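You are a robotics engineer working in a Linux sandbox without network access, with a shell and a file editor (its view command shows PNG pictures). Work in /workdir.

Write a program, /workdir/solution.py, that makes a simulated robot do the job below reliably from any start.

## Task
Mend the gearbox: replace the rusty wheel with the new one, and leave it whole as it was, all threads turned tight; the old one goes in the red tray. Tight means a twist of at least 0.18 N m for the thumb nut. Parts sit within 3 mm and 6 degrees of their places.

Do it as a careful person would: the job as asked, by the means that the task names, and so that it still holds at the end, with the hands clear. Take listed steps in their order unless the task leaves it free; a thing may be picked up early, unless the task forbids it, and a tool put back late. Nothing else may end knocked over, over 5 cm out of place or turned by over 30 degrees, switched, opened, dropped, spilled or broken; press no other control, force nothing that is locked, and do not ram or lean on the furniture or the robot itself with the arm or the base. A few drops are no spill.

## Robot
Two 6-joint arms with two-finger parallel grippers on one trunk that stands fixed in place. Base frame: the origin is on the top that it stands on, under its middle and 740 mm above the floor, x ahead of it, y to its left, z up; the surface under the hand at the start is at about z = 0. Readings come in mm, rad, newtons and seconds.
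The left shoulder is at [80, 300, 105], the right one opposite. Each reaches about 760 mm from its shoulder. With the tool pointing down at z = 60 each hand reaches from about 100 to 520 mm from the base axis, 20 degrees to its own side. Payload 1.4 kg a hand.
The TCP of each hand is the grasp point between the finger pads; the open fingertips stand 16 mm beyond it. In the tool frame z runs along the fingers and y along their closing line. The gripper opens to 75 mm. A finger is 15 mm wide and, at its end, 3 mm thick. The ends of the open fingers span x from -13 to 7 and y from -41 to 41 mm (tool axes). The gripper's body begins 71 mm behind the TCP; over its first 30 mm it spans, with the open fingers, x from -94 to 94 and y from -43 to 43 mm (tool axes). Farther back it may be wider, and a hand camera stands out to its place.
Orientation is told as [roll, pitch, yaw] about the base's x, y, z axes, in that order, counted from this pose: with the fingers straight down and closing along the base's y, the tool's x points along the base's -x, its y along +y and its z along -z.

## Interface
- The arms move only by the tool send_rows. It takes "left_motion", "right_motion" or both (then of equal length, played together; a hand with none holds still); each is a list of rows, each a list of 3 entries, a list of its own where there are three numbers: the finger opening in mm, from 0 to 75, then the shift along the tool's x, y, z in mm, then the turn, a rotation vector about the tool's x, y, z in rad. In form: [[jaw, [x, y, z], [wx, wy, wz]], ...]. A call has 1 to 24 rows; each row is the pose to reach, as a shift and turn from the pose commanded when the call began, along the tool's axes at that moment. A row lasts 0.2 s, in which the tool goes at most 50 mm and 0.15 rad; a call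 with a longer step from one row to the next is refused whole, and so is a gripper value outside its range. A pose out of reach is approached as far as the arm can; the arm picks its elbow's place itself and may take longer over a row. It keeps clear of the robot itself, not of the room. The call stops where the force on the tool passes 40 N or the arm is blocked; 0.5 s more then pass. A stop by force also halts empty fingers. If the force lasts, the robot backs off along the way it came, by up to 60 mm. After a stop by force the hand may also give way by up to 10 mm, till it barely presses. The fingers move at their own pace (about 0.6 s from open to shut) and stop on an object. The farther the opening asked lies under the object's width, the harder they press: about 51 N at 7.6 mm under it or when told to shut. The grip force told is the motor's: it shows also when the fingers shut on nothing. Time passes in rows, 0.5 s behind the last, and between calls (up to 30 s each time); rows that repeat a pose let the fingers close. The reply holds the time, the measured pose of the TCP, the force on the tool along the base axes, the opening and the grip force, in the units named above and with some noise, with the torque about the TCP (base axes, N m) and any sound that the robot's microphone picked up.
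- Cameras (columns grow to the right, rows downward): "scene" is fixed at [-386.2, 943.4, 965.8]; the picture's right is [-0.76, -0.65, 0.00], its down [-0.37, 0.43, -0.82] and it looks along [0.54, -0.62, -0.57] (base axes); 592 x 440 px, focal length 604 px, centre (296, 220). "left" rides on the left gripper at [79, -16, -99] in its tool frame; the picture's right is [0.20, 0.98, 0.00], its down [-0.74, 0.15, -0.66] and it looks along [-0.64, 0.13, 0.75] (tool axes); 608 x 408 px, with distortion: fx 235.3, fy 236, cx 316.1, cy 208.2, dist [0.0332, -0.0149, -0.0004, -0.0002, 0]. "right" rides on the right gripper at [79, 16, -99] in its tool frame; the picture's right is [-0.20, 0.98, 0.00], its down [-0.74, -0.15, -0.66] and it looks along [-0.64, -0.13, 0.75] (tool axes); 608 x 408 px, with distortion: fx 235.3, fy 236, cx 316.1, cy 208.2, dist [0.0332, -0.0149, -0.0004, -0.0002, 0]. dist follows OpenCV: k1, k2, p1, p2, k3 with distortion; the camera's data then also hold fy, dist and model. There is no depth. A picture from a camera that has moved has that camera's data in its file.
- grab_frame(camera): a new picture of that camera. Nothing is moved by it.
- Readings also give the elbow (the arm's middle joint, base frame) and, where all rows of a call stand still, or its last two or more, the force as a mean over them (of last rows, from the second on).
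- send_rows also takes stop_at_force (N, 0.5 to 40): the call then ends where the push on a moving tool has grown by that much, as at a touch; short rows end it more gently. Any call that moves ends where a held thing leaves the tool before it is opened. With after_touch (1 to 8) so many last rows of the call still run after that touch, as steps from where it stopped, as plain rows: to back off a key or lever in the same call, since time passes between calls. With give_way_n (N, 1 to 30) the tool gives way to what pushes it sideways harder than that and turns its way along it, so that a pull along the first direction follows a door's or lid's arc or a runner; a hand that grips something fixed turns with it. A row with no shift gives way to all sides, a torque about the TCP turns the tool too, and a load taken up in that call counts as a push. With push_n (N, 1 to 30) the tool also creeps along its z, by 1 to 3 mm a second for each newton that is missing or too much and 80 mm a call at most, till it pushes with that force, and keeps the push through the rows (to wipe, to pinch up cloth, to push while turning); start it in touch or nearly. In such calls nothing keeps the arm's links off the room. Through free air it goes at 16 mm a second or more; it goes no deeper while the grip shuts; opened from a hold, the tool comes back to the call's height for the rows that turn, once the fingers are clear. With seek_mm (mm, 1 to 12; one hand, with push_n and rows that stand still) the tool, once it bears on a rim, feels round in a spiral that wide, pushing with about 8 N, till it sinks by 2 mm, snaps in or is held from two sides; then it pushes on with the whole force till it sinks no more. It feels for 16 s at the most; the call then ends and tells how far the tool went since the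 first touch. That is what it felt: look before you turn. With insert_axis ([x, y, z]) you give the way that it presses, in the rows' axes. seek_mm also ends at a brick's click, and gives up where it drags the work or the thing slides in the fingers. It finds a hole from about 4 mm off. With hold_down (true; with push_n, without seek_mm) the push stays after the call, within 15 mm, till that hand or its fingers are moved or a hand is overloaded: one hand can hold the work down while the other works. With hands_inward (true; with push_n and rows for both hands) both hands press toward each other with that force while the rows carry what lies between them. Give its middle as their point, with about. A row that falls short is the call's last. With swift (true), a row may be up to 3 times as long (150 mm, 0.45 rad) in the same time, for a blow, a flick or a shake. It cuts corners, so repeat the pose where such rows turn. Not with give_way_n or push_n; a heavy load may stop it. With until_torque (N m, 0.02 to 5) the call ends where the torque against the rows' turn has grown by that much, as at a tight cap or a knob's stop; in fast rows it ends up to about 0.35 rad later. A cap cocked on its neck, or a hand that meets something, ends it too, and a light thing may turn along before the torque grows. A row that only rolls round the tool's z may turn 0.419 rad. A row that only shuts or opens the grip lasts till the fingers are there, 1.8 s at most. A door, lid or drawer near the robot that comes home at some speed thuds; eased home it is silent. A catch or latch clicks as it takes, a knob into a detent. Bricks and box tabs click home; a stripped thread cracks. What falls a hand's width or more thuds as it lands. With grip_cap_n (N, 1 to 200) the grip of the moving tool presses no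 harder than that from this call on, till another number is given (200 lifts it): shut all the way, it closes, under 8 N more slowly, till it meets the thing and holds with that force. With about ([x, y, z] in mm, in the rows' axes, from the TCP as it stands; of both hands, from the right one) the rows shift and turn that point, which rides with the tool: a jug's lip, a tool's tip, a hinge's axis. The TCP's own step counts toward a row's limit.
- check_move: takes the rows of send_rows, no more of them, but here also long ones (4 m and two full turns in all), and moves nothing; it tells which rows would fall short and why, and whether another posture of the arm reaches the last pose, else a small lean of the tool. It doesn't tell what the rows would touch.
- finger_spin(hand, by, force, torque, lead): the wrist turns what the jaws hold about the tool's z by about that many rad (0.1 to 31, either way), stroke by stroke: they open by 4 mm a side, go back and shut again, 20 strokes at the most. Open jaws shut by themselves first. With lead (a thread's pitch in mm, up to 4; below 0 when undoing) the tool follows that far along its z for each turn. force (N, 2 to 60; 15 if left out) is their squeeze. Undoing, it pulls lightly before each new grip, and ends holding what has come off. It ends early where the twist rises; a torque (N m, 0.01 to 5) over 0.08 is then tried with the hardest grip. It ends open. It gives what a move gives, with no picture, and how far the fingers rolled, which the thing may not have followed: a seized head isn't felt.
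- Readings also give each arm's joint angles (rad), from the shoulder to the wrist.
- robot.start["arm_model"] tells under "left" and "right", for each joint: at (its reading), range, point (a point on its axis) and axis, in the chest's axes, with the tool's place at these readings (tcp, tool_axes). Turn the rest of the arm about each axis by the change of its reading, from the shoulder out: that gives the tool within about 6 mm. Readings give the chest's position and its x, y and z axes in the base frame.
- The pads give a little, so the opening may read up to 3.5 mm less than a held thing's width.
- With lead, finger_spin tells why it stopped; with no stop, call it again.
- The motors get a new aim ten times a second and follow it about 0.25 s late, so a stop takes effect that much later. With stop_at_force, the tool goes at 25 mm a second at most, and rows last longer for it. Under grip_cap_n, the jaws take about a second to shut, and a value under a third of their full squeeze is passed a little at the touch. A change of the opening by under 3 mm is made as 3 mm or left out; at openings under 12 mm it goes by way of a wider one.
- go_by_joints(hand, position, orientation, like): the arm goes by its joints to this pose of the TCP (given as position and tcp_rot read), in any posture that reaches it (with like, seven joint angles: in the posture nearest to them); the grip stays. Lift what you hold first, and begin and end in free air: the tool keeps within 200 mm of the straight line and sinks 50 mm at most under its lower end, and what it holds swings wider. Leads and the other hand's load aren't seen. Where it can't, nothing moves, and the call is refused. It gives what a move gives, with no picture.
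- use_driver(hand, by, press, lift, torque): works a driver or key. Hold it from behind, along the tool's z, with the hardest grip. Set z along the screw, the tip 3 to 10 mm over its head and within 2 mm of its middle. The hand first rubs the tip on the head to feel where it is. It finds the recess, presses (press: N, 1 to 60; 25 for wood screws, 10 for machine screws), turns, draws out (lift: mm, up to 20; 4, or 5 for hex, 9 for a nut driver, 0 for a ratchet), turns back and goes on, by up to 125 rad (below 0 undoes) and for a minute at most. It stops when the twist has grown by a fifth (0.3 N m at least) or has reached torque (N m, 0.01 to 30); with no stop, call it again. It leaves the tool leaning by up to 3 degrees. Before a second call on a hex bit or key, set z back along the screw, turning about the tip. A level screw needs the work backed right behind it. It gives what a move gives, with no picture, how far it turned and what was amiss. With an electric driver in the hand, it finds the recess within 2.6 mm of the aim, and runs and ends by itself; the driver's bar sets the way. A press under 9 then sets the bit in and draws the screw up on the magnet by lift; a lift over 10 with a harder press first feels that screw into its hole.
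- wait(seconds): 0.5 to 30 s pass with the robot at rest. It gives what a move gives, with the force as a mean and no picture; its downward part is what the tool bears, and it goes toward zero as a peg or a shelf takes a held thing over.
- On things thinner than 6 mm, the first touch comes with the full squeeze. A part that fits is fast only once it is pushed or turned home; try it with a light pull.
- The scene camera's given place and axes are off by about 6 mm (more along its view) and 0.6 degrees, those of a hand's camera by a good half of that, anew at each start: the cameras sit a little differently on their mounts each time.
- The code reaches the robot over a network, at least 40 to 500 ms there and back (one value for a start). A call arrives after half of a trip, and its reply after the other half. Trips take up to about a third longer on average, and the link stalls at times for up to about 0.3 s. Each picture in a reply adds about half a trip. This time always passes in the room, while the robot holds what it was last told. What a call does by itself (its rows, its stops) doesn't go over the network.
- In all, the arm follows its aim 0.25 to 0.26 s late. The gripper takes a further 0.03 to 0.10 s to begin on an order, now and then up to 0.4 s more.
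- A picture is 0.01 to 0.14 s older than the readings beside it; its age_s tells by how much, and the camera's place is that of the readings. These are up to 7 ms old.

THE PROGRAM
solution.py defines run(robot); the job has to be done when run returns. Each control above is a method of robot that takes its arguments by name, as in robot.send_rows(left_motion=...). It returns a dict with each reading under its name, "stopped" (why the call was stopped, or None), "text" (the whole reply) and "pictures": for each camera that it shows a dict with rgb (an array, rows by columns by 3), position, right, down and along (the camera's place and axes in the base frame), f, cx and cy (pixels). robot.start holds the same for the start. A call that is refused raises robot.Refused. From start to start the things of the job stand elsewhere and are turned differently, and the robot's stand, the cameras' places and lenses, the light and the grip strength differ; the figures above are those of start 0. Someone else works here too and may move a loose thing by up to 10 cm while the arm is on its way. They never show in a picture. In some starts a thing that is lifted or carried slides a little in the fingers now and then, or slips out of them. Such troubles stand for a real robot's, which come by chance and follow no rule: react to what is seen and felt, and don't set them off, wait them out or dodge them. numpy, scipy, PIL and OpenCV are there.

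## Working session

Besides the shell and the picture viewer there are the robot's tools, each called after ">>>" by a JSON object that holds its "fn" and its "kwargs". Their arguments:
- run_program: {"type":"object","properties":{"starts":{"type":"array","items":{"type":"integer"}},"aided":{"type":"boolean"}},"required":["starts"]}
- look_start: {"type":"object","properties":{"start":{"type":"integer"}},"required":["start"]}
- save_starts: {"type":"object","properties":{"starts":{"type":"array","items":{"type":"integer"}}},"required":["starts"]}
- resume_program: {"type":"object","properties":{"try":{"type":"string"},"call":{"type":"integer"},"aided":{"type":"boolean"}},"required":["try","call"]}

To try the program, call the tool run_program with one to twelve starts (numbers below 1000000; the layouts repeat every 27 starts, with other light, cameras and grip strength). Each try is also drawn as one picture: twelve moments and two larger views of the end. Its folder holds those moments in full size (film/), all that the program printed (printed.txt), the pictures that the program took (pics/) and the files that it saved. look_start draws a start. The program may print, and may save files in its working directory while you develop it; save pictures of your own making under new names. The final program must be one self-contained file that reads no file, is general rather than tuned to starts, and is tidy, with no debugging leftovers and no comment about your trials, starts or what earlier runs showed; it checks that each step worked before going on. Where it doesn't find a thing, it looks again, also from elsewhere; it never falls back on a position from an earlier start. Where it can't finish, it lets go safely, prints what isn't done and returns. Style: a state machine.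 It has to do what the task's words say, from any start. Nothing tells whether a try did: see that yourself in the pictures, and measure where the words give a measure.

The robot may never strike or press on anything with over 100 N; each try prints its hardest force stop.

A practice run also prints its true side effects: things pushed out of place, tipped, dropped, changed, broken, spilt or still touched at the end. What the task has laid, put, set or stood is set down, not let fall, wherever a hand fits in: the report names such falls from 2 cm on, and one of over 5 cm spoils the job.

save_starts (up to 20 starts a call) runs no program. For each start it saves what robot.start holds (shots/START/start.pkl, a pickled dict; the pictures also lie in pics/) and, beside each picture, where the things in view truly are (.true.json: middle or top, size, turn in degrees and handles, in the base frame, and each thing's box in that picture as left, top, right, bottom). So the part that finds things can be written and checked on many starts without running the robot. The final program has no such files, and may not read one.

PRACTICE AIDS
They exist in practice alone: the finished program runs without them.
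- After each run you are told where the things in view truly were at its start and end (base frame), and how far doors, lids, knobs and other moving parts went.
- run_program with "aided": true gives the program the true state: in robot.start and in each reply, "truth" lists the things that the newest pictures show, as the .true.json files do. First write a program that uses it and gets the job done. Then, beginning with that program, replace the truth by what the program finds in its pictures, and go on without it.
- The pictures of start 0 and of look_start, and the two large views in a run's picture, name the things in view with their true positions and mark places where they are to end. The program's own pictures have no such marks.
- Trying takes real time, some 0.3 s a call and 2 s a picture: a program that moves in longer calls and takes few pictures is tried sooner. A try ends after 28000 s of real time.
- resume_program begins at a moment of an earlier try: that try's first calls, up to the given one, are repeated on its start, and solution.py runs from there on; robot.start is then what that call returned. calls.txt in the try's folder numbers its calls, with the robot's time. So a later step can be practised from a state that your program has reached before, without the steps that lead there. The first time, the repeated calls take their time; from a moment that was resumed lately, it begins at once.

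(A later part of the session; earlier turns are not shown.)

```bash
cd /workdir && cat src/40_vision.py src/50_arm.py
```

```text
# ---------------------------------------------------------------- pictures

class Picture:
    """A picture, its lens, and the pose of its camera."""

    def __init__(self, data):
        rgb = np.asarray(data["rgb"])
        self.height, self.width = rgb.shape[:2]
        self.focal = np.array([data["f"], data.get("fy", data["f"])], float)
        self.centre = np.array([data["cx"], data["cy"]]) - 0.5
        self.lens = np.array(data.get("dist", np.zeros(5)), float)
        self.image = cv2.GaussianBlur(rgb.astype(np.float32), (0, 0), 0.6)
        axes = np.array([data["right"], data["down"], data["along"]], float).T
        self.camera = frame(proper(axes), data["position"])
        self.free_rows = self.height
        self.own = []

    def pixels(self, points):
        """Pixels of points given in the camera's frame."""
        x = points[..., :2] / np.maximum(points[..., 2:], 1.0)
        r = np.minimum((x * x).sum(-1, keepdims=True), 3.0)
        k1, k2, p1, p2 = self.lens[:4]
        bent = x * (1 + k1 * r + k2 * r * r) + 2 * x[..., :1] * x[..., 1:] * [p1, p2] + (r + 2 * x * x) * [p2, p1]
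        return bent * self.focal + self.centre

    def project(self, points):
        return self.pixels(apply(inverse(self.camera), points))

    def on_level(self, uv, z):
        """Where the rays of these pixels meet the level z; far off if they don't."""
        uv = np.asarray(uv, float)
        ray = 100 * np.concatenate([(uv - self.centre) / self.focal, np.ones(uv.shape[:-1] + (1,))], -1)
        for _ in range(4):
            ray[..., :2] += (uv - self.pixels(ray)) / self.focal * 100
        ray = ray @ self.camera[:3, :3].T
        return self.camera[:3, 3] + ray * (z - self.camera[2, 3]) / np.minimum(ray[..., 2:], -1.0)

    def holds(self, uv, margin=3):
        return ((uv > margin).all(-1) & (uv[..., 0] < self.width - 1 - margin)
                & (uv[..., 1] < self.free_rows - 1 - margin))

    def sample(self, uv, image=None):
        uv = uv.astype(np.float32)
        return cv2.remap(self.image if image is None else image, uv[..., 0], uv[..., 1],
                         cv2.INTER_LINEAR, borderMode=cv2.BORDER_REPLICATE)

    def outline(self, points, tangents):
        """Pixels of edge points in the camera's frame, and the edges' normals in the picture."""
        uv = self.pixels(points)
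        t = unit(self.pixels(points + 0.1 * tangents) - uv)
        return uv, np.stack([t[..., 1], -t[..., 0]], -1)

    def edges(self, uv, normal, reach, keep=3):
        """Offsets along the normals and strengths of the best few edges near each pixel."""
        steps = np.arange(-reach - 1, reach + 1.01, 0.5)
        line = uv[:, None] + steps[:, None] * normal[:, None]
        along = (normal[:, ::-1] * [-1, 1])[:, None]
        profile = sum(self.sample(line + k * along) for k in (-1, 0, 1)) / 3
        slope = np.sqrt(((profile[:, 2:] - profile[:, :-2]) ** 2).mean(-1)) * self.holds(line[:, 1:-1], 0)
        a, b, c = slope[:, :-2], slope[:, 1:-1], slope[:, 2:]
        peak = np.where((b > a) & (b >= c), b, 0)
        place = steps[2:-2] + np.clip(0.25 * (c - a) / np.maximum(2 * b - a - c, 1e-6), -0.5, 0.5)
        best = np.argsort(-peak, 1)[:, :keep]
        return np.take_along_axis(place, best, 1), np.take_along_axis(peak, best, 1)

    def sees(self, points, others=()):
        """Which points of the base frame are in the picture and behind none of the (shape, pose) pairs."""
        local = apply(inverse(self.camera), points)
        seen = self.holds(self.pixels(local)) & (local[:, 2] > 20)
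        for shape, pose in [*self.own, *others]:
            back = inverse(pose)
            seen[seen] = ~shape.hides(apply(back, points[seen]), apply(back, self.camera[:3, 3]), 0.3)
        return seen

    def visible(self, shape, pose, others=()):
        """The rows of a shape's table that show in the picture."""
        eye = apply(inverse(pose), self.camera[:3, 3])
        rows = shape.table[shape.facing(eye)]
        rows = rows[self.sees(apply(pose, rows[:, :3]), others)]
        return rows[~shape.hides(rows[:, :3], eye, -0.3)]


FINE = ((4, 2.0), (3, 1.1), (2, 0.7))
WIDE = ((9, 4.5), (6, 3.0)) + FINE


def nearest_edges(places, strengths, guess, width):
    weight = strengths / (strengths + 6) * (strengths > 2) * np.exp(-0.5 * ((places - guess[:, None]) / width) ** 2)
    best = weight.argmax(1)[:, None]
    return np.take_along_axis(places, best, 1)[:, 0], np.take_along_axis(weight, best, 1)[:, 0]


def align(picture, rows_at, pose, slack, stages=FINE, prior=None):
    """Moves a pose till the edges that rows_at(pose) lists lie on the picture's edges.

    slack says how far the pose may stray from the prior (shift and turn in the prior's own axes).
    Returns the pose and the share of the edges that were found.
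    """
    prior = pose if prior is None else prior
    stiff = np.diag(1 / np.array(slack, float) ** 2)
    to_camera, share = inverse(picture.camera), 0.0
    axes = to_camera[:3, :3] @ prior[:3, :3]
    for reach, width in stages:
        rows = rows_at(pose)
        if len(rows) < 12:
            return pose, 0.0
        seen = to_camera @ pose
        uv, normal = picture.outline(apply(seen, rows[:, :3]), rows[:, 3:6] @ seen[:3, :3].T)
        places, strengths = picture.edges(uv, normal, reach)
        for _ in range(5):
            seen = to_camera @ pose
            points = apply(seen, rows[:, :3])
            now = picture.pixels(points)
            off = ((now - uv) * normal).sum(1)
            place, weight = nearest_edges(places, strengths, off, width)
            weight = weight * rows[:, 13]
            pull = np.stack([((picture.pixels(points + 0.01 * e) - now) * normal).sum(1) * 100 for e in np.eye(3)], 1)
            J = np.c_[pull @ axes, np.cross(points - seen[:3, 3], pull) @ axes]
            strayed = (gap(prior, pose).reshape(2, 3) @ prior[:3, :3]).ravel()
            step = np.linalg.solve(J.T @ (J * weight[:, None]) + stiff,
                                   J.T @ (weight * (place - off)) - stiff @ strayed)
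            pose = nudged(pose, (step.reshape(2, 3) @ prior[:3, :3].T).ravel())
        share = weight.sum() / rows[:, 13].sum()
    return pose, share


def scatter(score, pose, spread, seed, count=1200, rounds=7):
    """Cross-entropy search about a pose for the best score(rotations, places)."""
    random, spread = np.random.default_rng(seed), np.array(spread, float)
    mean, cov = np.zeros(6), np.diag(spread ** 2)
    for _ in range(rounds):
        X = random.multivariate_normal(mean, cov, count)
        value = score(pose[:3, :3] @ Rotation.from_rotvec(X[:, 3:]).as_matrix(), apply(pose, X[:, :3]))
        best = X[np.argsort(0.002 * ((X / spread) ** 2).sum(1) - value)[:count // 25]]
        mean, cov = best.mean(0), 0.85 * np.cov(best.T) + 0.15 * cov
    return pose @ frame(rodrigues(mean[3:]), mean[:3])


def blueness(picture):
    red, blue = picture.image[..., 0], picture.image[..., 2]
    return cv2.GaussianBlur(np.clip(((blue - red) / (blue + red + 10) - 0.04) / 0.1, 0, 1), (0, 0), 1.5)


def plate_probes():
    """Points of the gearbox's frame, with +1 where its blue plate shows and -1 where it doesn't."""
    out = []
    for grow, sign in ((-4, 1), (-11, 1), (5, -1), (13, -1)):
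        p = Shape().mark(rect(-120 - grow, 120 + grow, -75 - grow, 75 + grow), 10, step=16).table[:, :3]
        handle = (p[:, 1] > 40) & (abs(p[:, 0]) < 36)
        label = (p[:, 1] < 0) & (p[:, 1] > -68) & (abs(p[:, 0]) < 58)
        p = p[~((handle | label) & (sign > 0))]
        out.append(np.c_[p, np.full(len(p), sign)])
    inner = Shape().mark(rect(-50, 50, -61, -52), 10, step=10).mark(rect(-84, 84, -28, 28), 27, step=14)
    inner.mark(rect(-28, 28, 54, 62), 27, step=10)
    return np.vstack(out + [np.c_[inner.table[:, :3], -np.ones(len(inner.rows))]])


def plate_guesses(picture, near=None):
    """Rough poses of the gearbox, from the blue of its plate."""
    blue, probes, to_camera = blueness(picture), plate_probes(), inverse(picture.camera)

    def score(R, p):
        uv = picture.pixels(apply(to_camera, np.einsum("nij,pj->npi", R, probes[:, :3]) + p[:, None]))
        seen = picture.holds(uv)
        return (np.where(seen, picture.sample(uv, blue), 0.35) * probes[:, 3]).mean(1)

    starts = [] if near is None else [near]
    count, labels, stats, _ = cv2.connectedComponentsWithStats((blue[:picture.free_rows] > 0.5).astype(np.uint8))
    for label in 1 + np.argsort(-stats[1:, cv2.CC_STAT_AREA])[:3]:
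        ground = picture.on_level(np.argwhere(labels == label)[::5, ::-1], 10)[:, :2]
        (x, y), size, _ = cv2.minAreaRect(ground.astype(np.float32))
        if stats[label, cv2.CC_STAT_AREA] > 300 and 110 < max(size) < 420:
            grid = np.stack(np.meshgrid(*[np.arange(-60, 61, 12)] * 2, np.arange(0, 6.28, 0.1309)), -1).reshape(-1, 3)
            value = score(Rotation.from_euler("z", grid[:, 2]).as_matrix(), (grid + [x, y, 0]) * [1, 1, 0])
            dx, dy, yaw = grid[value.argmax()]
            starts += [flat(x + dx, y + dy, 0, yaw), flat(x + dx, y + dy, 0, yaw + np.pi)]
    for seed in (0, 1):
        for start in starts:
            yield scatter(score, start, [14, 14, 10, 0.06, 0.06, 0.07], seed)


# ---------------------------------------------------------------- arms

class Trouble(Exception):
    """A step did not work."""


# The hand camera in the left tool's frame, and the outline that the left hand's fingers show it
# (side, then corners with the fingers shut). The right hand is their mirror image.
CAMERA = frame(proper(np.array([[0.2030, -0.7385, -0.6430], [0.9792, 0.1532, 0.1332], [0.0, -0.6567, 0.7541]])),
               (79.0, -16.35, -99.1))
FINGER_OUTLINE = (
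    (-1, [(5.87, -24.71, -53.04), (6.09, -16.62, -34.23), (6.01, -7.04, -11.36), (5.74, -4.63, 2.72),
          (5.81, -2.18, 16.06), (3.74, -0.09, 18.61), (-5.07, 0.41, 16.49), (-18.12, 0.43, 1.17),
          (-54.31, -2.08, -39.07)]),
    (1, [(-42.81, 2.23, -25.54), (-18.03, 0.63, 1.99), (-5.31, 0.6, 15.91), (5.09, 0.58, 15.82),
         (6.01, 2.99, 15.7), (5.66, 5.62, 2.95), (6.0, 7.8, -11.27), (5.74, 23.5, -48.02), (4.42, 24.84, -59.47)]))
FINGER_SECTIONS = ((-70, -75, 25), (-52, -62, 25), (-11, -31, 8), (16, -6, 3.2))   # z, far x, thickness
FINGER_NEAR, FINGERTIP, OPEN = 6.2, 16.0, 75.0
GRIPPER_ROW = 292   # the gripper's body fills a hand's picture from here down


def finger_shape(opening):
    s = Shape()
    for side in (-1, 1):
        s.loft([(rect(far - 1, FINGER_NEAR + 0.7, *sorted([side * opening / 2, side * (opening / 2 + thick + 1)])), z + 0.7)
                for z, far, thick in FINGER_SECTIONS], (0, 0, 0, 0), 0)
    return s.block(rect(-70, 42, -70, 70), -130, -68)


class Chain:
    """An arm's kinematics."""

    def __init__(self, model, chest):
        self.used = [i for i, axis in enumerate(model["axis"]) if np.any(axis)]
        self.axes = unit(np.array(model["axis"], float)[self.used])
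        self.points = np.array(model["point"], float)[self.used] + chest
        self.at, self.range = np.array(model["at"])[self.used], np.array(model["range"])[self.used]
        self.tool = frame(proper(np.array(model["tool_axes"]).T), np.array(model["tcp"]) + chest)
        self.foot = self.points[0, :2]

    def solve(self, q):
        """The tool's pose and its Jacobian."""
        R, p, axes, points = np.eye(3), np.zeros(3), [], []
        for axis, point, angle in zip(self.axes, self.points, q - self.at):
            axes.append(R @ axis)
            points.append(R @ point + p)
            R = R @ rodrigues(axis * angle)
            p = points[-1] - R @ point
        T = frame(R, p) @ self.tool
        return T, np.vstack([np.cross(axes, T[:3, 3] - np.array(points)).T, np.array(axes).T])

    def pose(self, q):
        return self.solve(q)[0]

    def bearing(self, point):
        return np.arctan2(*(point[:2] - self.foot)[::-1])

    def joints(self, goal):
        """Joint angles for a pose, within their ranges or not; None if there are none."""
        q = np.array([self.bearing(goal[:3, 3]) * self.axes[0, 2], 0.3, 1.7, 1.1, 1.57, 0.0])
        T, J = self.solve(q)
        q[5] = gap(T, goal)[3:] @ J[3:, 5]
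        scale = np.array([1, 1, 1, 200, 200, 200.0])
        for _ in range(30):
            T, J = self.solve(q)
            error, J = gap(T, goal) * scale, J * scale[:, None]
            if norm(error) < 0.01:
                return q
            step = np.linalg.solve(J.T @ J + 10 * np.eye(6), J.T @ error)
            q = q + step * min(1, 0.4 / abs(step).max())
        return None

    def room(self, q):
        """How far the joints are from the nearest end of their ranges, or from a stretched elbow."""
        return min((q - self.range[:, 0]).min(), (self.range[:, 1] - q).min(), q[2] - 0.3)


class Hand:
    """One arm. Poses in and out are true ones; the motors' angles differ from them by offsets."""

    def __init__(self, link, side):
        self.link, self.side = link, side
        start = link.robot.start
        self.chain = Chain(link.models[side], np.array(start["chest position"]))
        self.mirror = np.diag([1.0, 1.0 if side == "left" else -1.0, 1.0])
        self.camera = frame(self.mirror @ CAMERA[:3, :3] @ np.diag([self.mirror[1, 1], 1, 1]), self.mirror @ CAMERA[:3, 3])
        self.offsets = np.zeros(6)
        self.aim = self.read_pose()
        self.jaw = min(self.opening, OPEN)

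    def reading(self, name):
        return self.link.last[f"{self.side}_{name}"]

    @property
    def opening(self):
        return self.reading("opening")

    def read_pose(self):
        return frame(Rotation.from_euler("xyz", self.reading("tcp_rot")).as_matrix() @ DOWN, self.reading("position"))

    def read_joints(self):
        q = np.array(self.reading("joint angles"))[self.chain.used]
        T, J = self.chain.solve(q)
        return q + 0.7 * np.linalg.solve(J, gap(T, self.read_pose()))

    def pose(self):
        return self.chain.pose(self.read_joints() + self.offsets)

    def motors(self, pose):
        q = self.chain.joints(pose)
        return None if q is None else q - self.offsets

    def room(self, pose):
        q = self.motors(pose)
        return -1.0 if q is None else self.chain.room(q)

    def play(self, aims, jaw=None, **options):
        """Sends the motors through these poses. Returns False if the arm stopped short."""
        jaws = np.broadcast_to(self.jaw if jaw is None else jaw, len(aims)).astype(float)
        for i in range(0, len(aims), 24):
            steps = [inverse(self.aim) @ aim for aim in aims[i:i + 24]]
            rows = [[float(j), s[:3, 3].tolist(), rotvec(s[:3, :3]).tolist()] for j, s in zip(jaws[i:], steps)]
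            self.jaw = rows[-1][0]
            reply = self.link.call("send_rows", **{f"{self.side}_motion": rows}, **options)
            last = aims[i:i + 24][-1]
            self.aim = frame(proper(last[:3, :3]), last[:3, 3])
            if reply["stopped"] or "out of reach" in reply["text"]:
                self.aim = self.read_pose()
                return False
        return True

    def glide(self, aim, pace=25.0, rest=1, **options):
        """Straight to a pose of the motors."""
        way = gap(self.aim, aim)
        n = int(np.ceil(max(norm(way[:3]) / pace, norm(way[3:]) / 0.12, 1e-3)))
        return self.play([nudged(self.aim, way * min(1, i / n)) for i in range(1, n + rest + 1)], **options)

    def aim_for(self, pose):
        q = self.motors(pose)
        if q is None:
            raise Trouble(f"the {self.side} hand can't reach")
        return self.chain.pose(np.clip(q, self.chain.range[:, 0] + 0.012, self.chain.range[:, 1] - 0.012))

    def move(self, pose, **options):
        return self.glide(self.aim_for(pose), **options)

    def shift(self, step, **options):
        """Moves by a shift from where the motors aim, and so keeps what friction and load take off."""
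        now = self.pose()
        return self.glide(nudged(self.aim, gap(self.aim_for(now), self.aim_for(shifted(now, step)))), **options)

    def swing(self, pose, pace=30.0, **options):
        """To a pose by the joints, which keeps the whole way in reach."""
        q0, q1 = self.read_joints(), self.chain.joints(self.aim_for(pose))
        for n in range(1, 200):
            aims = [self.chain.pose(q0 + (q1 - q0) * i / n) for i in range(1, n + 1)]
            ways = np.array([gap(a, b) for a, b in zip([self.aim] + aims, aims)])
            if norm(ways[n > 1:, :3]).max() < pace and norm(ways[n > 1:, 3:]).max() < 0.13:
                break
        return self.play(aims + aims[-1:], **options)

    def settle(self, pose, within=0.6, depth=None, tries=8):
        """Works against the joints' friction till the hand is at the pose."""
        goal, boost, before = self.aim_for(pose), 1.0, None
        for _ in range(tries):
            error = gap(self.chain.pose(self.read_joints()), goal)
            if norm(error[:2]) < within and abs(error[2]) < (depth or 1.5 * within) and norm(error[3:]) < 0.016:
                return True
            stuck = before is not None and norm(error[:3] - before) < 0.35 * norm(before)
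            boost, before = min(boost * 1.5, 2.0) if stuck else 0.85, error[:3]
            step = np.r_[error[:3] * min(boost, max(1.0, 1.6 / norm(error[:3]))), 0.6 * error[3:]]
            if norm(gap(goal, nudged(self.aim, step))[:3]) > 22 or not self.glide(nudged(self.aim, step), rest=0):
                break
        return False

    def grip(self, jaw, **options):
        return self.play([self.aim] * 2, jaw, **options)

    def look(self):
        picture = Picture(self.link.call("grab_frame", camera=self.side)["pictures"][self.side])
        picture.free_rows = GRIPPER_ROW
        self.place_camera(picture)
        return picture

    def place_camera(self, picture):
        tool = self.pose()
        picture.camera, picture.own = tool @ self.camera, [(finger_shape(self.opening), tool)]

    def calibrate(self):
        """Finds how the camera sits on the hand, from the outline of the open fingers."""
        picture, outline = self.look(), Shape()
        for side, corners in FINGER_OUTLINE:
            V = (np.array(corners) + [0, side * self.opening / 2, 0]) @ self.mirror
            for a, b in zip(V, V[1:]):
                outline.edge(a, b, UP, UP, 1.0, max(1.0, norm(b - a) / 10))
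        picture.camera, rows = self.camera, outline.table
        points = apply(inverse(self.camera), rows[:, :3])
        _, outward = picture.outline(points, rows[:, 3:6] @ self.camera[:3, :3] * self.mirror[1, 1])
        grid = np.stack(np.meshgrid(*[np.arange(-15, 15.1, 1.5)] * 3), -1).reshape(-1, 3)
        uv, light = picture.pixels(points + (grid @ self.camera[:3, :3])[:, None]), picture.image.max(-1) + 10
        contrast = np.log(picture.sample(uv + 2 * outward, light) / picture.sample(uv - 2 * outward, light))
        moved = frame(p=grid[np.clip(contrast, -0.5, 0.5).mean(1).argmax()])
        moved, share = align(picture, lambda _: rows, moved, [4, 4, 4, 0.006, 0.005, 0.005])
        if share > 0.5:
            self.camera = inverse(moved) @ self.camera
        return share > 0.5


class Link:
    """The robot and its newest readings."""

    def __init__(self, robot):
        self.robot, self.last, self.models = robot, dict(robot.start), robot.start["arm_model"]

    def call(self, name, **arguments):
        try:
            reply = getattr(self.robot, name)(**arguments)
        except self.robot.Refused as refusal:
            raise Trouble(f"{name} was refused: {refusal}") from refusal
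        self.last.update(reply)
        return reply
```

```bash
cd /workdir && cat src/60_cell.py dev/x3.py dev/dbg.py dev/mk.sh dev/core.py dev/lab.py dev/looks.py
```

```text
# ---------------------------------------------------------------- what the robot knows

class Part:
    def __init__(self, name, shape, seat):
        self.name, self.shape, self.seat = name, shape, seat
        self.mounted = None      # its pose in the gearbox's frame, while it is part of the gearbox
        self.lying = None        # its pose in the base frame, while it lies loose
        self.hand, self.held = None, None


class Cell:
    def __init__(self, robot):
        self.link = Link(robot)
        self.left, self.right = self.hands = [Hand(self.link, side) for side in ("left", "right")]
        self.housing, self.box, self.sightings = housing_shape(), None, []
        self.cover = Part("cover", cover_shape(), flat(0, 0, 42))
        self.nuts = [Part("nut", nut_shape(), flat(x, 0, 46)) for x in (-74, 74)]
        self.crank = Part("crank", crank_shape(), flat(21.3, 0, 49))
        self.old = Part("rusty wheel", wheel_shape(), flat(-21, 0, 28))
        self.parts = [self.cover, *self.nuts, self.crank, self.old]
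        for part in self.parts:
            part.mounted = part.seat

    def pose_of(self, part):
        if part.hand:
            return part.hand.pose() @ part.held
        return part.lying if part.mounted is None else self.box @ part.mounted

    def box_rows(self, picture, box):
        pieces = [(self.housing, np.eye(4))] + [(p.shape, p.mounted) for p in self.parts if p.mounted is not None]
        carried = [(p.shape, self.pose_of(p)) for p in self.parts if p.hand]
        out = []
        for i, (shape, at) in enumerate(pieces):
            rows = picture.visible(shape, box @ at, carried + [(s, box @ a) for s, a in pieces[:i] + pieces[i + 1:]])
            out.append(np.c_[apply(at, rows[:, :3]), rows[:, 3:6] @ at[:3, :3].T, rows[:, 6:]])
        return np.vstack(out)

    def find_box(self, picture):
        def fit(guess, stages):
            return align(picture, lambda box: self.box_rows(picture, box), guess, [15, 15, 15, 0.1, 0.1, 0.1], stages)
        best = (None, 0)
        if self.box is not None:
            best = fit(self.box, WIDE[1:])
        if best[1] < 0.45:
            for guess in plate_guesses(picture, self.box):
                best = max(best, fit(guess, WIDE), key=lambda found: found[1])
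                if best[1] > 0.45:
                    break
        return best

    def sight_box(self, hand):
        picture = hand.look()
        seen, share = self.find_box(picture)
        if share < 0.38:
            print('no box', share)
            return None
        relative = inverse(seen) @ hand.pose()
        if self.box is None:
            self.box = flat(*seen[:2, 3], 0, yaw_of(seen))
        self.sightings.append((hand, hand.read_joints(), relative))
        self.reckon(hand)
        hand.place_camera(picture)
        print(f'   sight {hand.side} share {share:.2f} moved', gap(seen, self.box)[:3], np.degrees(gap(seen, self.box)[3:]), 'box', self.box[:2, 3], np.degrees(yaw_of(self.box)).round(2))
        return picture

    def reckon(self, latest):
        """Joint offsets of both arms and the gearbox's place, from all sightings."""
        def offsets(box, hand, q, relative):
            return hand.chain.joints(box @ relative) - q
        x = np.array([*self.box[:2, 3], yaw_of(self.box)])
        H, g = np.zeros((15, 15)), np.zeros(15)
        H[3:, 3:] = np.eye(12) / 0.04 ** 2
        for hand, q, relative in self.sightings:
            tool = self.box @ relative
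            e = offsets(self.box, hand, q, relative)
            J = np.zeros((6, 15))
            J[:, :3] = np.linalg.solve(hand.chain.solve(q + e)[1], np.array(
                [[1, 0, 0, 0, 0, 0], [0, 1, 0, 0, 0, 0], [*np.cross(UP, tool[:3, 3] - self.box[:3, 3]), 0, 0, 1.0]]).T)
            k = 3 + 6 * self.hands.index(hand)
            J[:, k:k + 6] = -np.eye(6)
            H += J.T @ J / 0.008 ** 2
            g -= J.T @ e / 0.008 ** 2
        x = x + np.linalg.solve(H, g)[:3]
        self.box = flat(x[0], x[1], 0, x[2])
        for hand, q, relative in self.sightings:
            hand.offsets = offsets(self.box, hand, q, relative)


def tool(p,yaw,pitch=0): return frame(rot_z(yaw)@rodrigues([0,pitch,0])@DOWN,p)
def roll_range(h,p):
    b=h.chain.bearing(p); ys=b+np.arange(-2.6,2.61,0.05); ok=np.array([h.room(tool(p,y))>0.05 for y in ys])
    runs=np.split(np.arange(len(ys)),np.flatnonzero(np.diff(ok))+1); r=max((r for r in runs if ok[r[0]]),key=len)
    return ys[r[0]],ys[r[-1]]
def arc(h,p,y0,y1,rise=0,pace=0.39):
    n=int(np.ceil(abs(y1-y0)/pace))
    while True:
        A=[h.aim_for(tool(p+UP*rise*i/n,y0+(y1-y0)*i/n)) for i in range(0,n+1)]
        w=max(norm((inverse(a)@b)[:2,3]) for a,b in zip(A,A[1:]))
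        if w<1 or abs(y1-y0)/n<.14: return A
        n=int(n*w)+1
def run(robot):
    c=Cell(robot); L,R=c.left,c.right
    DBG.extra=lambda: dict(box=c.box)
    for h,sg in((L,1),(R,-1)):
        print(h.calibrate(),h.camera[:3,3])
        h.swing(tool([260,190*sg,165],-sg*1.2,-.15)); c.sight_box(h)
    by=yaw_of(c.box)+np.pi/2
    def over(h,u,v,z,yaw=0,tol=1.):
        for k in range(2):
            T=tool(apply(c.box,[u,v,z]),by+yaw); h.move(T); h.settle(T,tol); c.sight_box(h)
        state(h,'over')
    def to(h,u,v,z,yaw=0,**k):
        T=tool(apply(c.box,[u,v,z]),by+yaw); h.move(T,pace=10); h.settle(T,**k); state(h,'at')
    def put(h,p,yaw,z,jaw,zc=110):
        h.swing(tool([*p,zc],yaw)); h.look(); h.move(tool([*p,z+8],yaw)); h.settle(tool([*p,z+6],yaw),1.5); state(h,'pre'); h.shift([0,0,-10],pace=3); state(h,'down'); h.look(); h.grip(jaw); h.shift([0,0,25],pace=10); h.look(); h.move(tool([*p,zc],yaw)); h.look()
    L.swing(tool([250,330,150],0))
    R.swing(tool(apply(c.box,[21,0,140]),by),jaw=45); c.sight_box(R); over(R,21.3,0,105); to(R,21.3,0,70)
    R.grip(0); R.shift([0,0,40],pace=5); state(R,'pull')
    c.crank.mounted=None
    put(R,[200,-400],by-0.5,21,45); print(tr('crank'))
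    for h,n,spot in((R,c.nuts[1],[190,-220]),(L,c.nuts[0],[230,400])):
        u=n.seat[0,3]
        h.swing(tool(apply(c.box,[u,0,120]),by),jaw=42); c.sight_box(h); over(h,u,0,90); to(h,u,0,66)
        p=apply(c.box,[u,0,65]); y0,y1=roll_range(h,p); y=by; print('range',y0,y1)
        for k in range(20):
            A=arc(h,p,y,y0); h.play([h.aim]+A+A[-1:]*2,[40]*(len(A)+2)+[0]); state(h,f'grip{k}')
            rise=(y1-y0)/2/np.pi*1.25
            h.play(arc(h,p,y0,y1,rise)); p=p+UP*rise; y=y1; state(h,'rolled')
            if k>8:
                z0=h.pose()[2,3]; a=h.aim; h.shift([0,0,8],pace=4); state(h,'pull')
                if h.pose()[2,3]-z0>2.5: break
                h.glide(a)
        h.shift([0,0,20],pace=10); h.look(); n.mounted=None; zz=h.pose()[2,3]; print(tr('thumb nut'),zz)
        put(h,spot,0,21,45); print(tr('thumb nut'))
        h.swing(tool([250,330*np.sign(spot[1]),150],0))
    h=L
    h.swing(tool(apply(c.box,[-21.2,-26,120]),by),jaw=34); c.sight_box(h); over(h,-21.2,-26,90); to(h,-21.2,-26,66); h.look()
    h.grip(0); state(h,'cover grip'); h.look()
    for k in range(4): h.shift([0,0,8],pace=3); state(h,'up'); h.look(); print(tr('gear cover'))
    if h.pose()[2,3]<88: return
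    c.cover.mounted=None
    h.shift([0,0,15]); put(h,[200,170],by+1.57,24,34); print(tr('gear cover'))
    h.swing(tool(apply(c.box,[-21,0,120]),by),jaw=70)
    for yaw,z,u in((0,110,-21),(0,80,-21),(-1,80,-21),(-2,80,-21),(-2.8,80,-21),(-2,85,-74),(-1,85,-74),(-1,85,30),(0.7,85,0)):
        h.swing(tool(apply(c.box,[u,0,z]),by+yaw)); c.sight_box(h)
    h.swing(tool(apply(c.box,[-21,0,100]),by),jaw=36); over(h,-21,0,90); to(h,-21,0,66); h.grip(0); state(h,'wheel grip'); h.look()
    for k in range(4): h.shift([0,0,8],pace=3); state(h,'up'); h.look(); print(tr('rusty wheel'))
    if h.pose()[2,3]<88: return
    c.old.mounted=None
    h.shift([0,0,10]); put(h,[370,120],0,38,40); print(tr('rusty wheel'))
    h.swing(tool(apply(c.box,[-21,0,120]),by),jaw=70)
    for yaw,z,u in((0,110,-21),(0,75,-21),(-1,75,-21),(-2,75,-21),(-2.8,75,-21),(-2,75,-60),(-1,75,-60),(-1,80,30),(0.7,80,0)):
        h.swing(tool(apply(c.box,[u,0,z]),by+yaw)); c.sight_box(h)
    for yaw,z in((0,60),(-1,60),(1,60),(-1.8,70),(0,100)):
        h.swing(tool([442,218,max(z,100)],yaw)); h.move(tool([442,218,z],yaw)); h.look()
# ======== development hooks (not part of the final program)
import pickle, os, re, time
np.set_printoptions(precision=2,suppress=True,linewidth=220)
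def brief(r):
    t=' | '.join(l for l in r['text'].split('\n') if not any(l.startswith(k) for k in('left_','right_','chest','time','left joints allow','right joints allow','taken')))
    return t[:400]
_call=Link.call
class DBG: n=0; link=None; base=0; t0=time.time()
def call(self,name,**a):
    r=_call(self,name,**a); DBG.n+=1; DBG.link=self
    b=brief(r)
    if b: print(f'   [{DBG.n}] {name}: {b}')
    return r
Link.call=call
_look=Hand.look
def look(self):
    p=_look(self); L=self.link.last
    p.n=DBG.n; p.rgb=np.asarray(L['pictures'][self.side]['rgb'])
    pickle.dump(dict(data={k:v for k,v in L['pictures'][self.side].items()},side=self.side,tool=self.pose(),C=self.camera,opening=self.opening,q=self.read_joints(),truth=L.get('truth'),time=L['time'],extra=DBG.extra() if hasattr(DBG,'extra') else None),open(f'look_{DBG.n:04d}.pkl','wb'))
    return p
Hand.look=look
def state(h,tag=''):
    T=h.pose(); print(f'[{DBG.n}] {tag} {h.side} t={h.link.last["time"]} p={T[:3,3]} tilt={np.degrees(T[:2,2])} aim-read={h.aim[:3,3]-h.read_pose()[:3,3]} F={h.reading("force")} M={h.reading("moment")} jaw={h.opening} gf={h.reading("gripper_force")}')
def tr(name):
    return [(t.get('centre'),t.get('yaw'),t.get('tilt'),t.get('foot_top_z')) for t in DBG.link.last.get('truth',[]) if t['name']==name]
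#!/bin/sh
cd /workdir; cat src/[1-6]*.py dev/dbg.py $1 > solution.py; python3 -m py_compile solution.py
import glob,pickle,sys,os
src=''.join(open(f).read() for f in sorted(glob.glob('/workdir/src/[1-9]*.py')))
exec(compile(src,'core','exec'))
np.set_printoptions(precision=2,suppress=True,linewidth=200)
exec(open('/workdir/dev/core.py').read())
def load_look(f):
    D=pickle.load(open(f,'rb')); p=Picture(D['data']); p.rgb=np.asarray(D['data']['rgb']); p.D=D; p.n=int(f[-8:-4]); p.file=f
    if D['side']!='scene':
        p.free_rows=GRIPPER_ROW; p.camera=D['tool']@D['C']; p.own=[(finger_shape(D['opening']),D['tool'])]; p.tool=D['tool']
    return p
def looks(d,*sel):
    fs=sorted(glob.glob(f'/workdir/runs/{d}/look_*.pkl'))
    if sel: fs=[f for f in fs if any((s[0]<=int(f[-8:-4])<=s[1]) if isinstance(s,tuple) else s==int(f[-8:-4]) for s in sel)]
    return [load_look(f) for f in fs]
def draw(pic,items,sc=3,box=None,gam=0.75,rad=18,label=None):
    im=(255*(pic.rgb[:,:,::-1]/255.)**gam).astype(np.uint8)
    im=cv2.resize(im,None,fx=sc,fy=sc,interpolation=cv2.INTER_CUBIC)
    for uv,col in items:
        for p in uv:
            if np.isfinite(p).all() and abs(p).max()<2000: cv2.circle(im,(int(((p[0]+.5)*sc-.5)*16),int(((p[1]+.5)*sc-.5)*16)),rad,col,-1,cv2.LINE_AA,4)
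    if box is not None:
        box=np.clip(box,0,[pic.width,pic.height]*2); im=im[int(box[1]*sc):int(box[3]*sc),int(box[0]*sc):int(box[2]*sc)].copy()
    if im.size==0: im=np.zeros((20,20,3),np.uint8)
    cv2.putText(im,label or str(getattr(pic,'n','')),(4,14),0,0.5,(0,255,255),1)
    return im
def show(pic,shape,T,sc=4,half=55,others=(),**k):
    r=pic.visible(shape,T,others); uv=pic.project(apply(T,r[:,:3])); c=uv.mean(0) if len(uv) else pic.project(T[:3,3]); h=np.broadcast_to(half,2)
    return draw(pic,[(uv,(0,255,0))],sc,np.r_[c-h,c+h].round(),**k)
def tile(ims,nc,out='/tmp/g.png'):
    H=max(i.shape[0] for i in ims); W=max(i.shape[1] for i in ims)
    ims=[np.pad(i,((0,H-i.shape[0]),(0,W-i.shape[1]),(0,0))) for i in ims]
    while len(ims)%nc: ims.append(ims[0]*0)
    cv2.imwrite(out,np.vstack([np.hstack(ims[i:i+nc]) for i in range(0,len(ims),nc)]))
def bundle(build,PAR,data,fixed=(),sched=((3,1.5),(3,1),(2,.7),(2,.6)),prior=0.3):
    """data: dicts pic,T,(others,damp,build)"""
    names=[k for k in PAR if k not in fixed]; P0=dict(PAR); PAR=dict(PAR)
    for reach,sig in sched:
        cache={}; M=[]
        for d in data:
            b=d.get('build',build)
            if b not in cache:
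                S=b(PAR); A=S.table; dP=[]
                for k in names:
                    q=dict(PAR); q[k]+=1e-3; B=b(q).table
                    dP.append((B[:,:3]-A[:,:3])*1e3 if len(B)==len(A) else A[:,:3]*0)
                S.cache=np.c_[A,np.arange(len(A))]; cache[b]=(S,np.stack(dP,-1))
            S,dP=cache[b]; pic=d['pic']; rows=pic.visible(S,d['T'],d.get('others',())); seen=inverse(pic.camera)@d['T']
            uv,n=pic.outline(apply(seen,rows[:,:3]),rows[:,3:6]@seen[:3,:3].T)
            M.append((rows,dP[rows[:,14].astype(int)],uv,n)+pic.edges(uv,n,reach))
        x=np.zeros(len(names))
        for it in range(5):
            H=np.eye(len(names))*prior; b=-prior*(x+np.array([PAR[k]-P0[k] for k in names])); keep=[]; ee=[]
            for d,(rows,dP,uv,n,off,st) in zip(data,M):
                T=d['T']; pic=d['pic']; P=apply(T,rows[:,:3]+dP@x); cur=pic.project(P); res=((cur-uv)*n).sum(1)
                o,w=nearest_edges(off,st,res,sig); w=w*rows[:,13]
                g=np.stack([((pic.project(P+0.01*e)-cur)*n).sum(1)*100 for e in np.eye(3)],1); c=T[:3,3]
                Jp=np.c_[g,np.cross(P-c,g)]; Jm=np.einsum('ni,nik->nk',g@T[:3,:3],dP); r=o-res
                Hp=np.linalg.inv(Jp.T@(Jp*w[:,None])+np.diag(d.get('damp',[.01]*3+[100]*3))); Hpm=Jp.T@(Jm*w[:,None]); bp=Jp.T@(w*r)
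                H+=Jm.T@(Jm*w[:,None])-Hpm.T@Hp@Hpm; b+=Jm.T@(w*r)-Hpm.T@Hp@bp; keep.append((Hp,Hpm,bp)); ee.append(np.sqrt((w*r*r).sum()/w.sum())); d['q']=w.sum()/rows[:,13].sum()
            dx=np.linalg.solve(H,b); x+=dx
            for d,(Hp,Hpm,bp) in zip(data,keep): d['T']=nudged(d['T'],Hp@(bp-Hpm@dx))
        for k,v in zip(names,x): PAR[k]+=v
        print(reach,sig,'rms',np.mean(ee).round(3),'q',np.mean([d['q'] for d in data]).round(3))
    print({k:round(float(v),2) for k,v in PAR.items()})
    return PAR
import sys,pickle,glob,cv2,numpy as np,os
# out scale ncols dir numbers(a-b or n)
out,sc,nc,d=sys.argv[1],float(sys.argv[2]),int(sys.argv[3]),sys.argv[4]
fs=sorted(glob.glob(d+'/look_*.pkl')); sel=[]
for a in sys.argv[5:]:
    lo,hi=(a.split('-')*2)[:2] if '-' not in a else a.split('-')
    sel+=[f for f in fs if int(lo)<=int(f[-8:-4])<=int(hi)]
ims=[]
for f in sel:
    D=pickle.load(open(f,'rb')); im=np.ascontiguousarray(np.asarray(D['data']['rgb'])[:,:,::-1])
    cv2.imwrite(f[:-4]+'.png',im)
    if D['side']!='scene': im=im[:310]
    im=cv2.resize(im,(int(608*sc),int(310*sc)),interpolation=cv2.INTER_CUBIC if sc>1 else cv2.INTER_AREA)
    cv2.putText(im,f[-8:-4]+D['side'][0],(5,15),0,0.5,(0,255,255),1); ims.append(im)
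while len(ims)%nc: ims.append(ims[0]*0)
cv2.imwrite(out,np.vstack([np.hstack(ims[i:i+nc]) for i in range(0,len(ims),nc)]))
```

```bash
cd /workdir && python3 dev/looks.py /tmp/g.png 0.8 3 runs/014_start0 1-30 125-246 && ls runs runs/014_start0 | head -120 && cat shots/0/pics/*scene*.true.json | head -c 3500
```

```text
runs:
002_start1
004_start0
005_start0
006_start26
007_start0
007_start16
007_start29
007_start3
007_start9
008_start0
009_start0
010_start0
011_start0
012_start0
013_start0
013_start1
013_start2
013_start3
014_start0
015_start0
015_start1
015_start2
015_start3

runs/014_start0:
calls.txt
film
film.png
look_0001.pkl
look_0001.png
look_0003.pkl
look_0003.png
look_0004.pkl
look_0004.png
look_0006.pkl
look_0006.png
look_0009.pkl
look_0009.png
look_0012.pkl
look_0012.png
look_0014.pkl
look_0014.png
look_0020.pkl
look_0020.png
look_0023.pkl
look_0023.png
look_0026.pkl
look_0026.png
look_0028.pkl
look_0028.png
look_0030.pkl
look_0030.png
look_0033.pkl
look_0035.pkl
look_0060.pkl
look_0063.pkl
look_0067.pkl
look_0070.pkl
look_0072.pkl
look_0075.pkl
look_0078.pkl
look_0080.pkl
look_0105.pkl
look_0107.pkl
look_0111.pkl
look_0114.pkl
look_0116.pkl
look_0119.pkl
look_0122.pkl
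look_0125.pkl
look_0125.png
look_0135.pkl
look_0135.png
look_0137.pkl
look_0137.png
look_0139.pkl
look_0139.png
look_0141.pkl
look_0141.png
look_0143.pkl
look_0143.png
look_0145.pkl
look_0145.png
look_0148.pkl
look_0148.png
look_0158.pkl
look_0158.png
look_0161.pkl
look_0161.png
look_0163.pkl
look_0163.png
look_0166.pkl
look_0166.png
look_0168.pkl
look_0168.png
look_0170.pkl
look_0170.png
look_0172.pkl
look_0172.png
look_0174.pkl
look_0174.png
look_0176.pkl
look_0176.png
look_0178.pkl
look_0178.png
look_0180.pkl
look_0180.png
look_0182.pkl
look_0182.png
look_0186.pkl
look_0186.png
look_0188.pkl
look_0188.png
look_0193.pkl
look_0193.png
look_0195.pkl
look_0195.png
look_0197.pkl
look_0197.png
{"time_s": 0.0, "things": [{"name": "gearbox housing", "centre": [251.0, -32.0, 29.0], "size": [240.0, 225.0, 58.0], "yaw": -91.0, "tilt": 0, "foot_top_z": [0.0, 58.0], "box": [320, 244, 423, 320]}, {"name": "new wheel", "centre": [442.0, 218.0, 17.0], "size": [48.0, 48.0, 34.0], "yaw": 31.0, "tilt": 0, "foot_top_z": [0.0, 34.0], "box": [221, 277, 241, 297]}, {"name": "gear cover", "centre": [205.0, -31.0, 53.0], "size": [180.0, 60.0, 23.0], "yaw": -91.0, "tilt": 0, "foot_top_z": [42.0, 65.0], "box": [343, 249, 398, 289]}, {"name": "thumb nut", "centre": [215.0, 43.0, 55.0], "size": [30.0, 30.0, 17.0], "yaw": -91.0, "tilt": 0, "foot_top_z": [47.0, 64.0], "box": [347, 272, 360, 284]}, {"name": "thumb nut", "centre": [212.0, -105.0, 55.0], "size": [30.0, 30.0, 17.0], "yaw": -91.0, "tilt": 0, "foot_top_z": [46.0, 63.0], "box": [384, 244, 396, 255]}, {"name": "crank", "centre": [263.0, -54.0, 76.0], "size": [53.0, 121.0, 54.0], "yaw": -76.0, "tilt": 0, "foot_top_z": [49.0, 103.0], "box": [340, 226, 383, 265]}, {"name": "rusty wheel", "centre": [214.0, -10.0, 45.0], "size": [48.0, 48.0, 34.0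], "yaw": -91.0, "tilt": 0, "foot_top_z": [28.0, 62.0], "box": [362, 264, 371, 274]}, {"name": "scrap", "top": [333.0, -290.0, 4.0], "size": [134.0, 104.0], "yaw": -62.0}, {"name": "red tray", "centre": [333.0, -290.0, 16.0], "size": [140.0, 110.0, 32.0], "yaw": -62.0, "tilt": 0, "foot_top_z": [0.0, 32.0], "box": [367, 194, 412, 234]}, {"name": "green parts tray", "centre": [340.0, 260.0, 6.0], "size": [130.0, 110.0, 11.0], "yaw": -90.0, "tilt": 0, "foot_top_z": [0.0, 11.0], "box": [211, 292, 286, 347]}, {"name": "opener leaflet", "centre": [599.0, 339.0, 133.0], "size": [420.0, 193.0, 265.0], "yaw": -91.0, "tilt": 0, "foot_top_z": [0.0, 265.0], "box": [29, 152, 241, 354]}, {"name": "yellow t-shirt", "centre": [568.0, -33.0, 38.0], "corners": [[468.0, 39.0, 10.0], [593.0, -129.0, 7.0], [671.0, -104.0, 7.0], [550.0, 79.0, 9.0]], "top_z": 135.0, "own_corners": [[653.0, -44.0, 2.0], [563.0, -60.0, 2.0], [550.0, 67.0, 1.0], [625.0, -108.0, 2.0]], "lies_open": 0.17, "neck": [479.0, 27.0, 1.0], "box": [234, 206, 284, 244]}]}
```

View /workdir/start0/pics/000_scene.png

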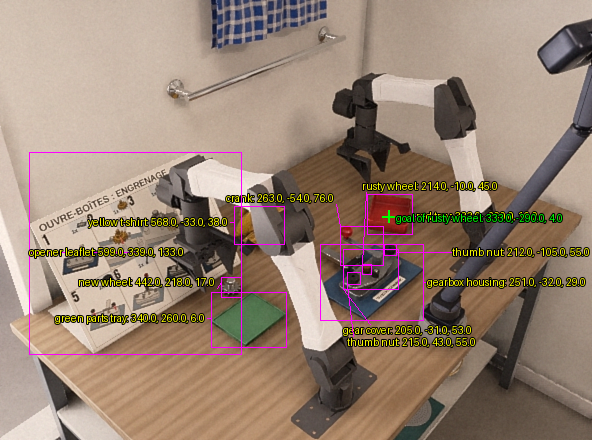

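View /tmp/g.png

```text
read_image /tmp/g.png failed: ret.returncode=1, ret.stderr=b'convert: the picture is 1458x4712 pixels; each side may be at most 4096\n'
```

```bash
cd /workdir && python3 dev/looks.py /tmp/g.png 0.7 4 runs/014_start0 1-35 60-70 125-148 158-172 193-215 234-240 && python3 -c "
import cv2; print(cv2.imread('/tmp/g.png').shape)"
```

```text
(2604, 1700, 3)
```

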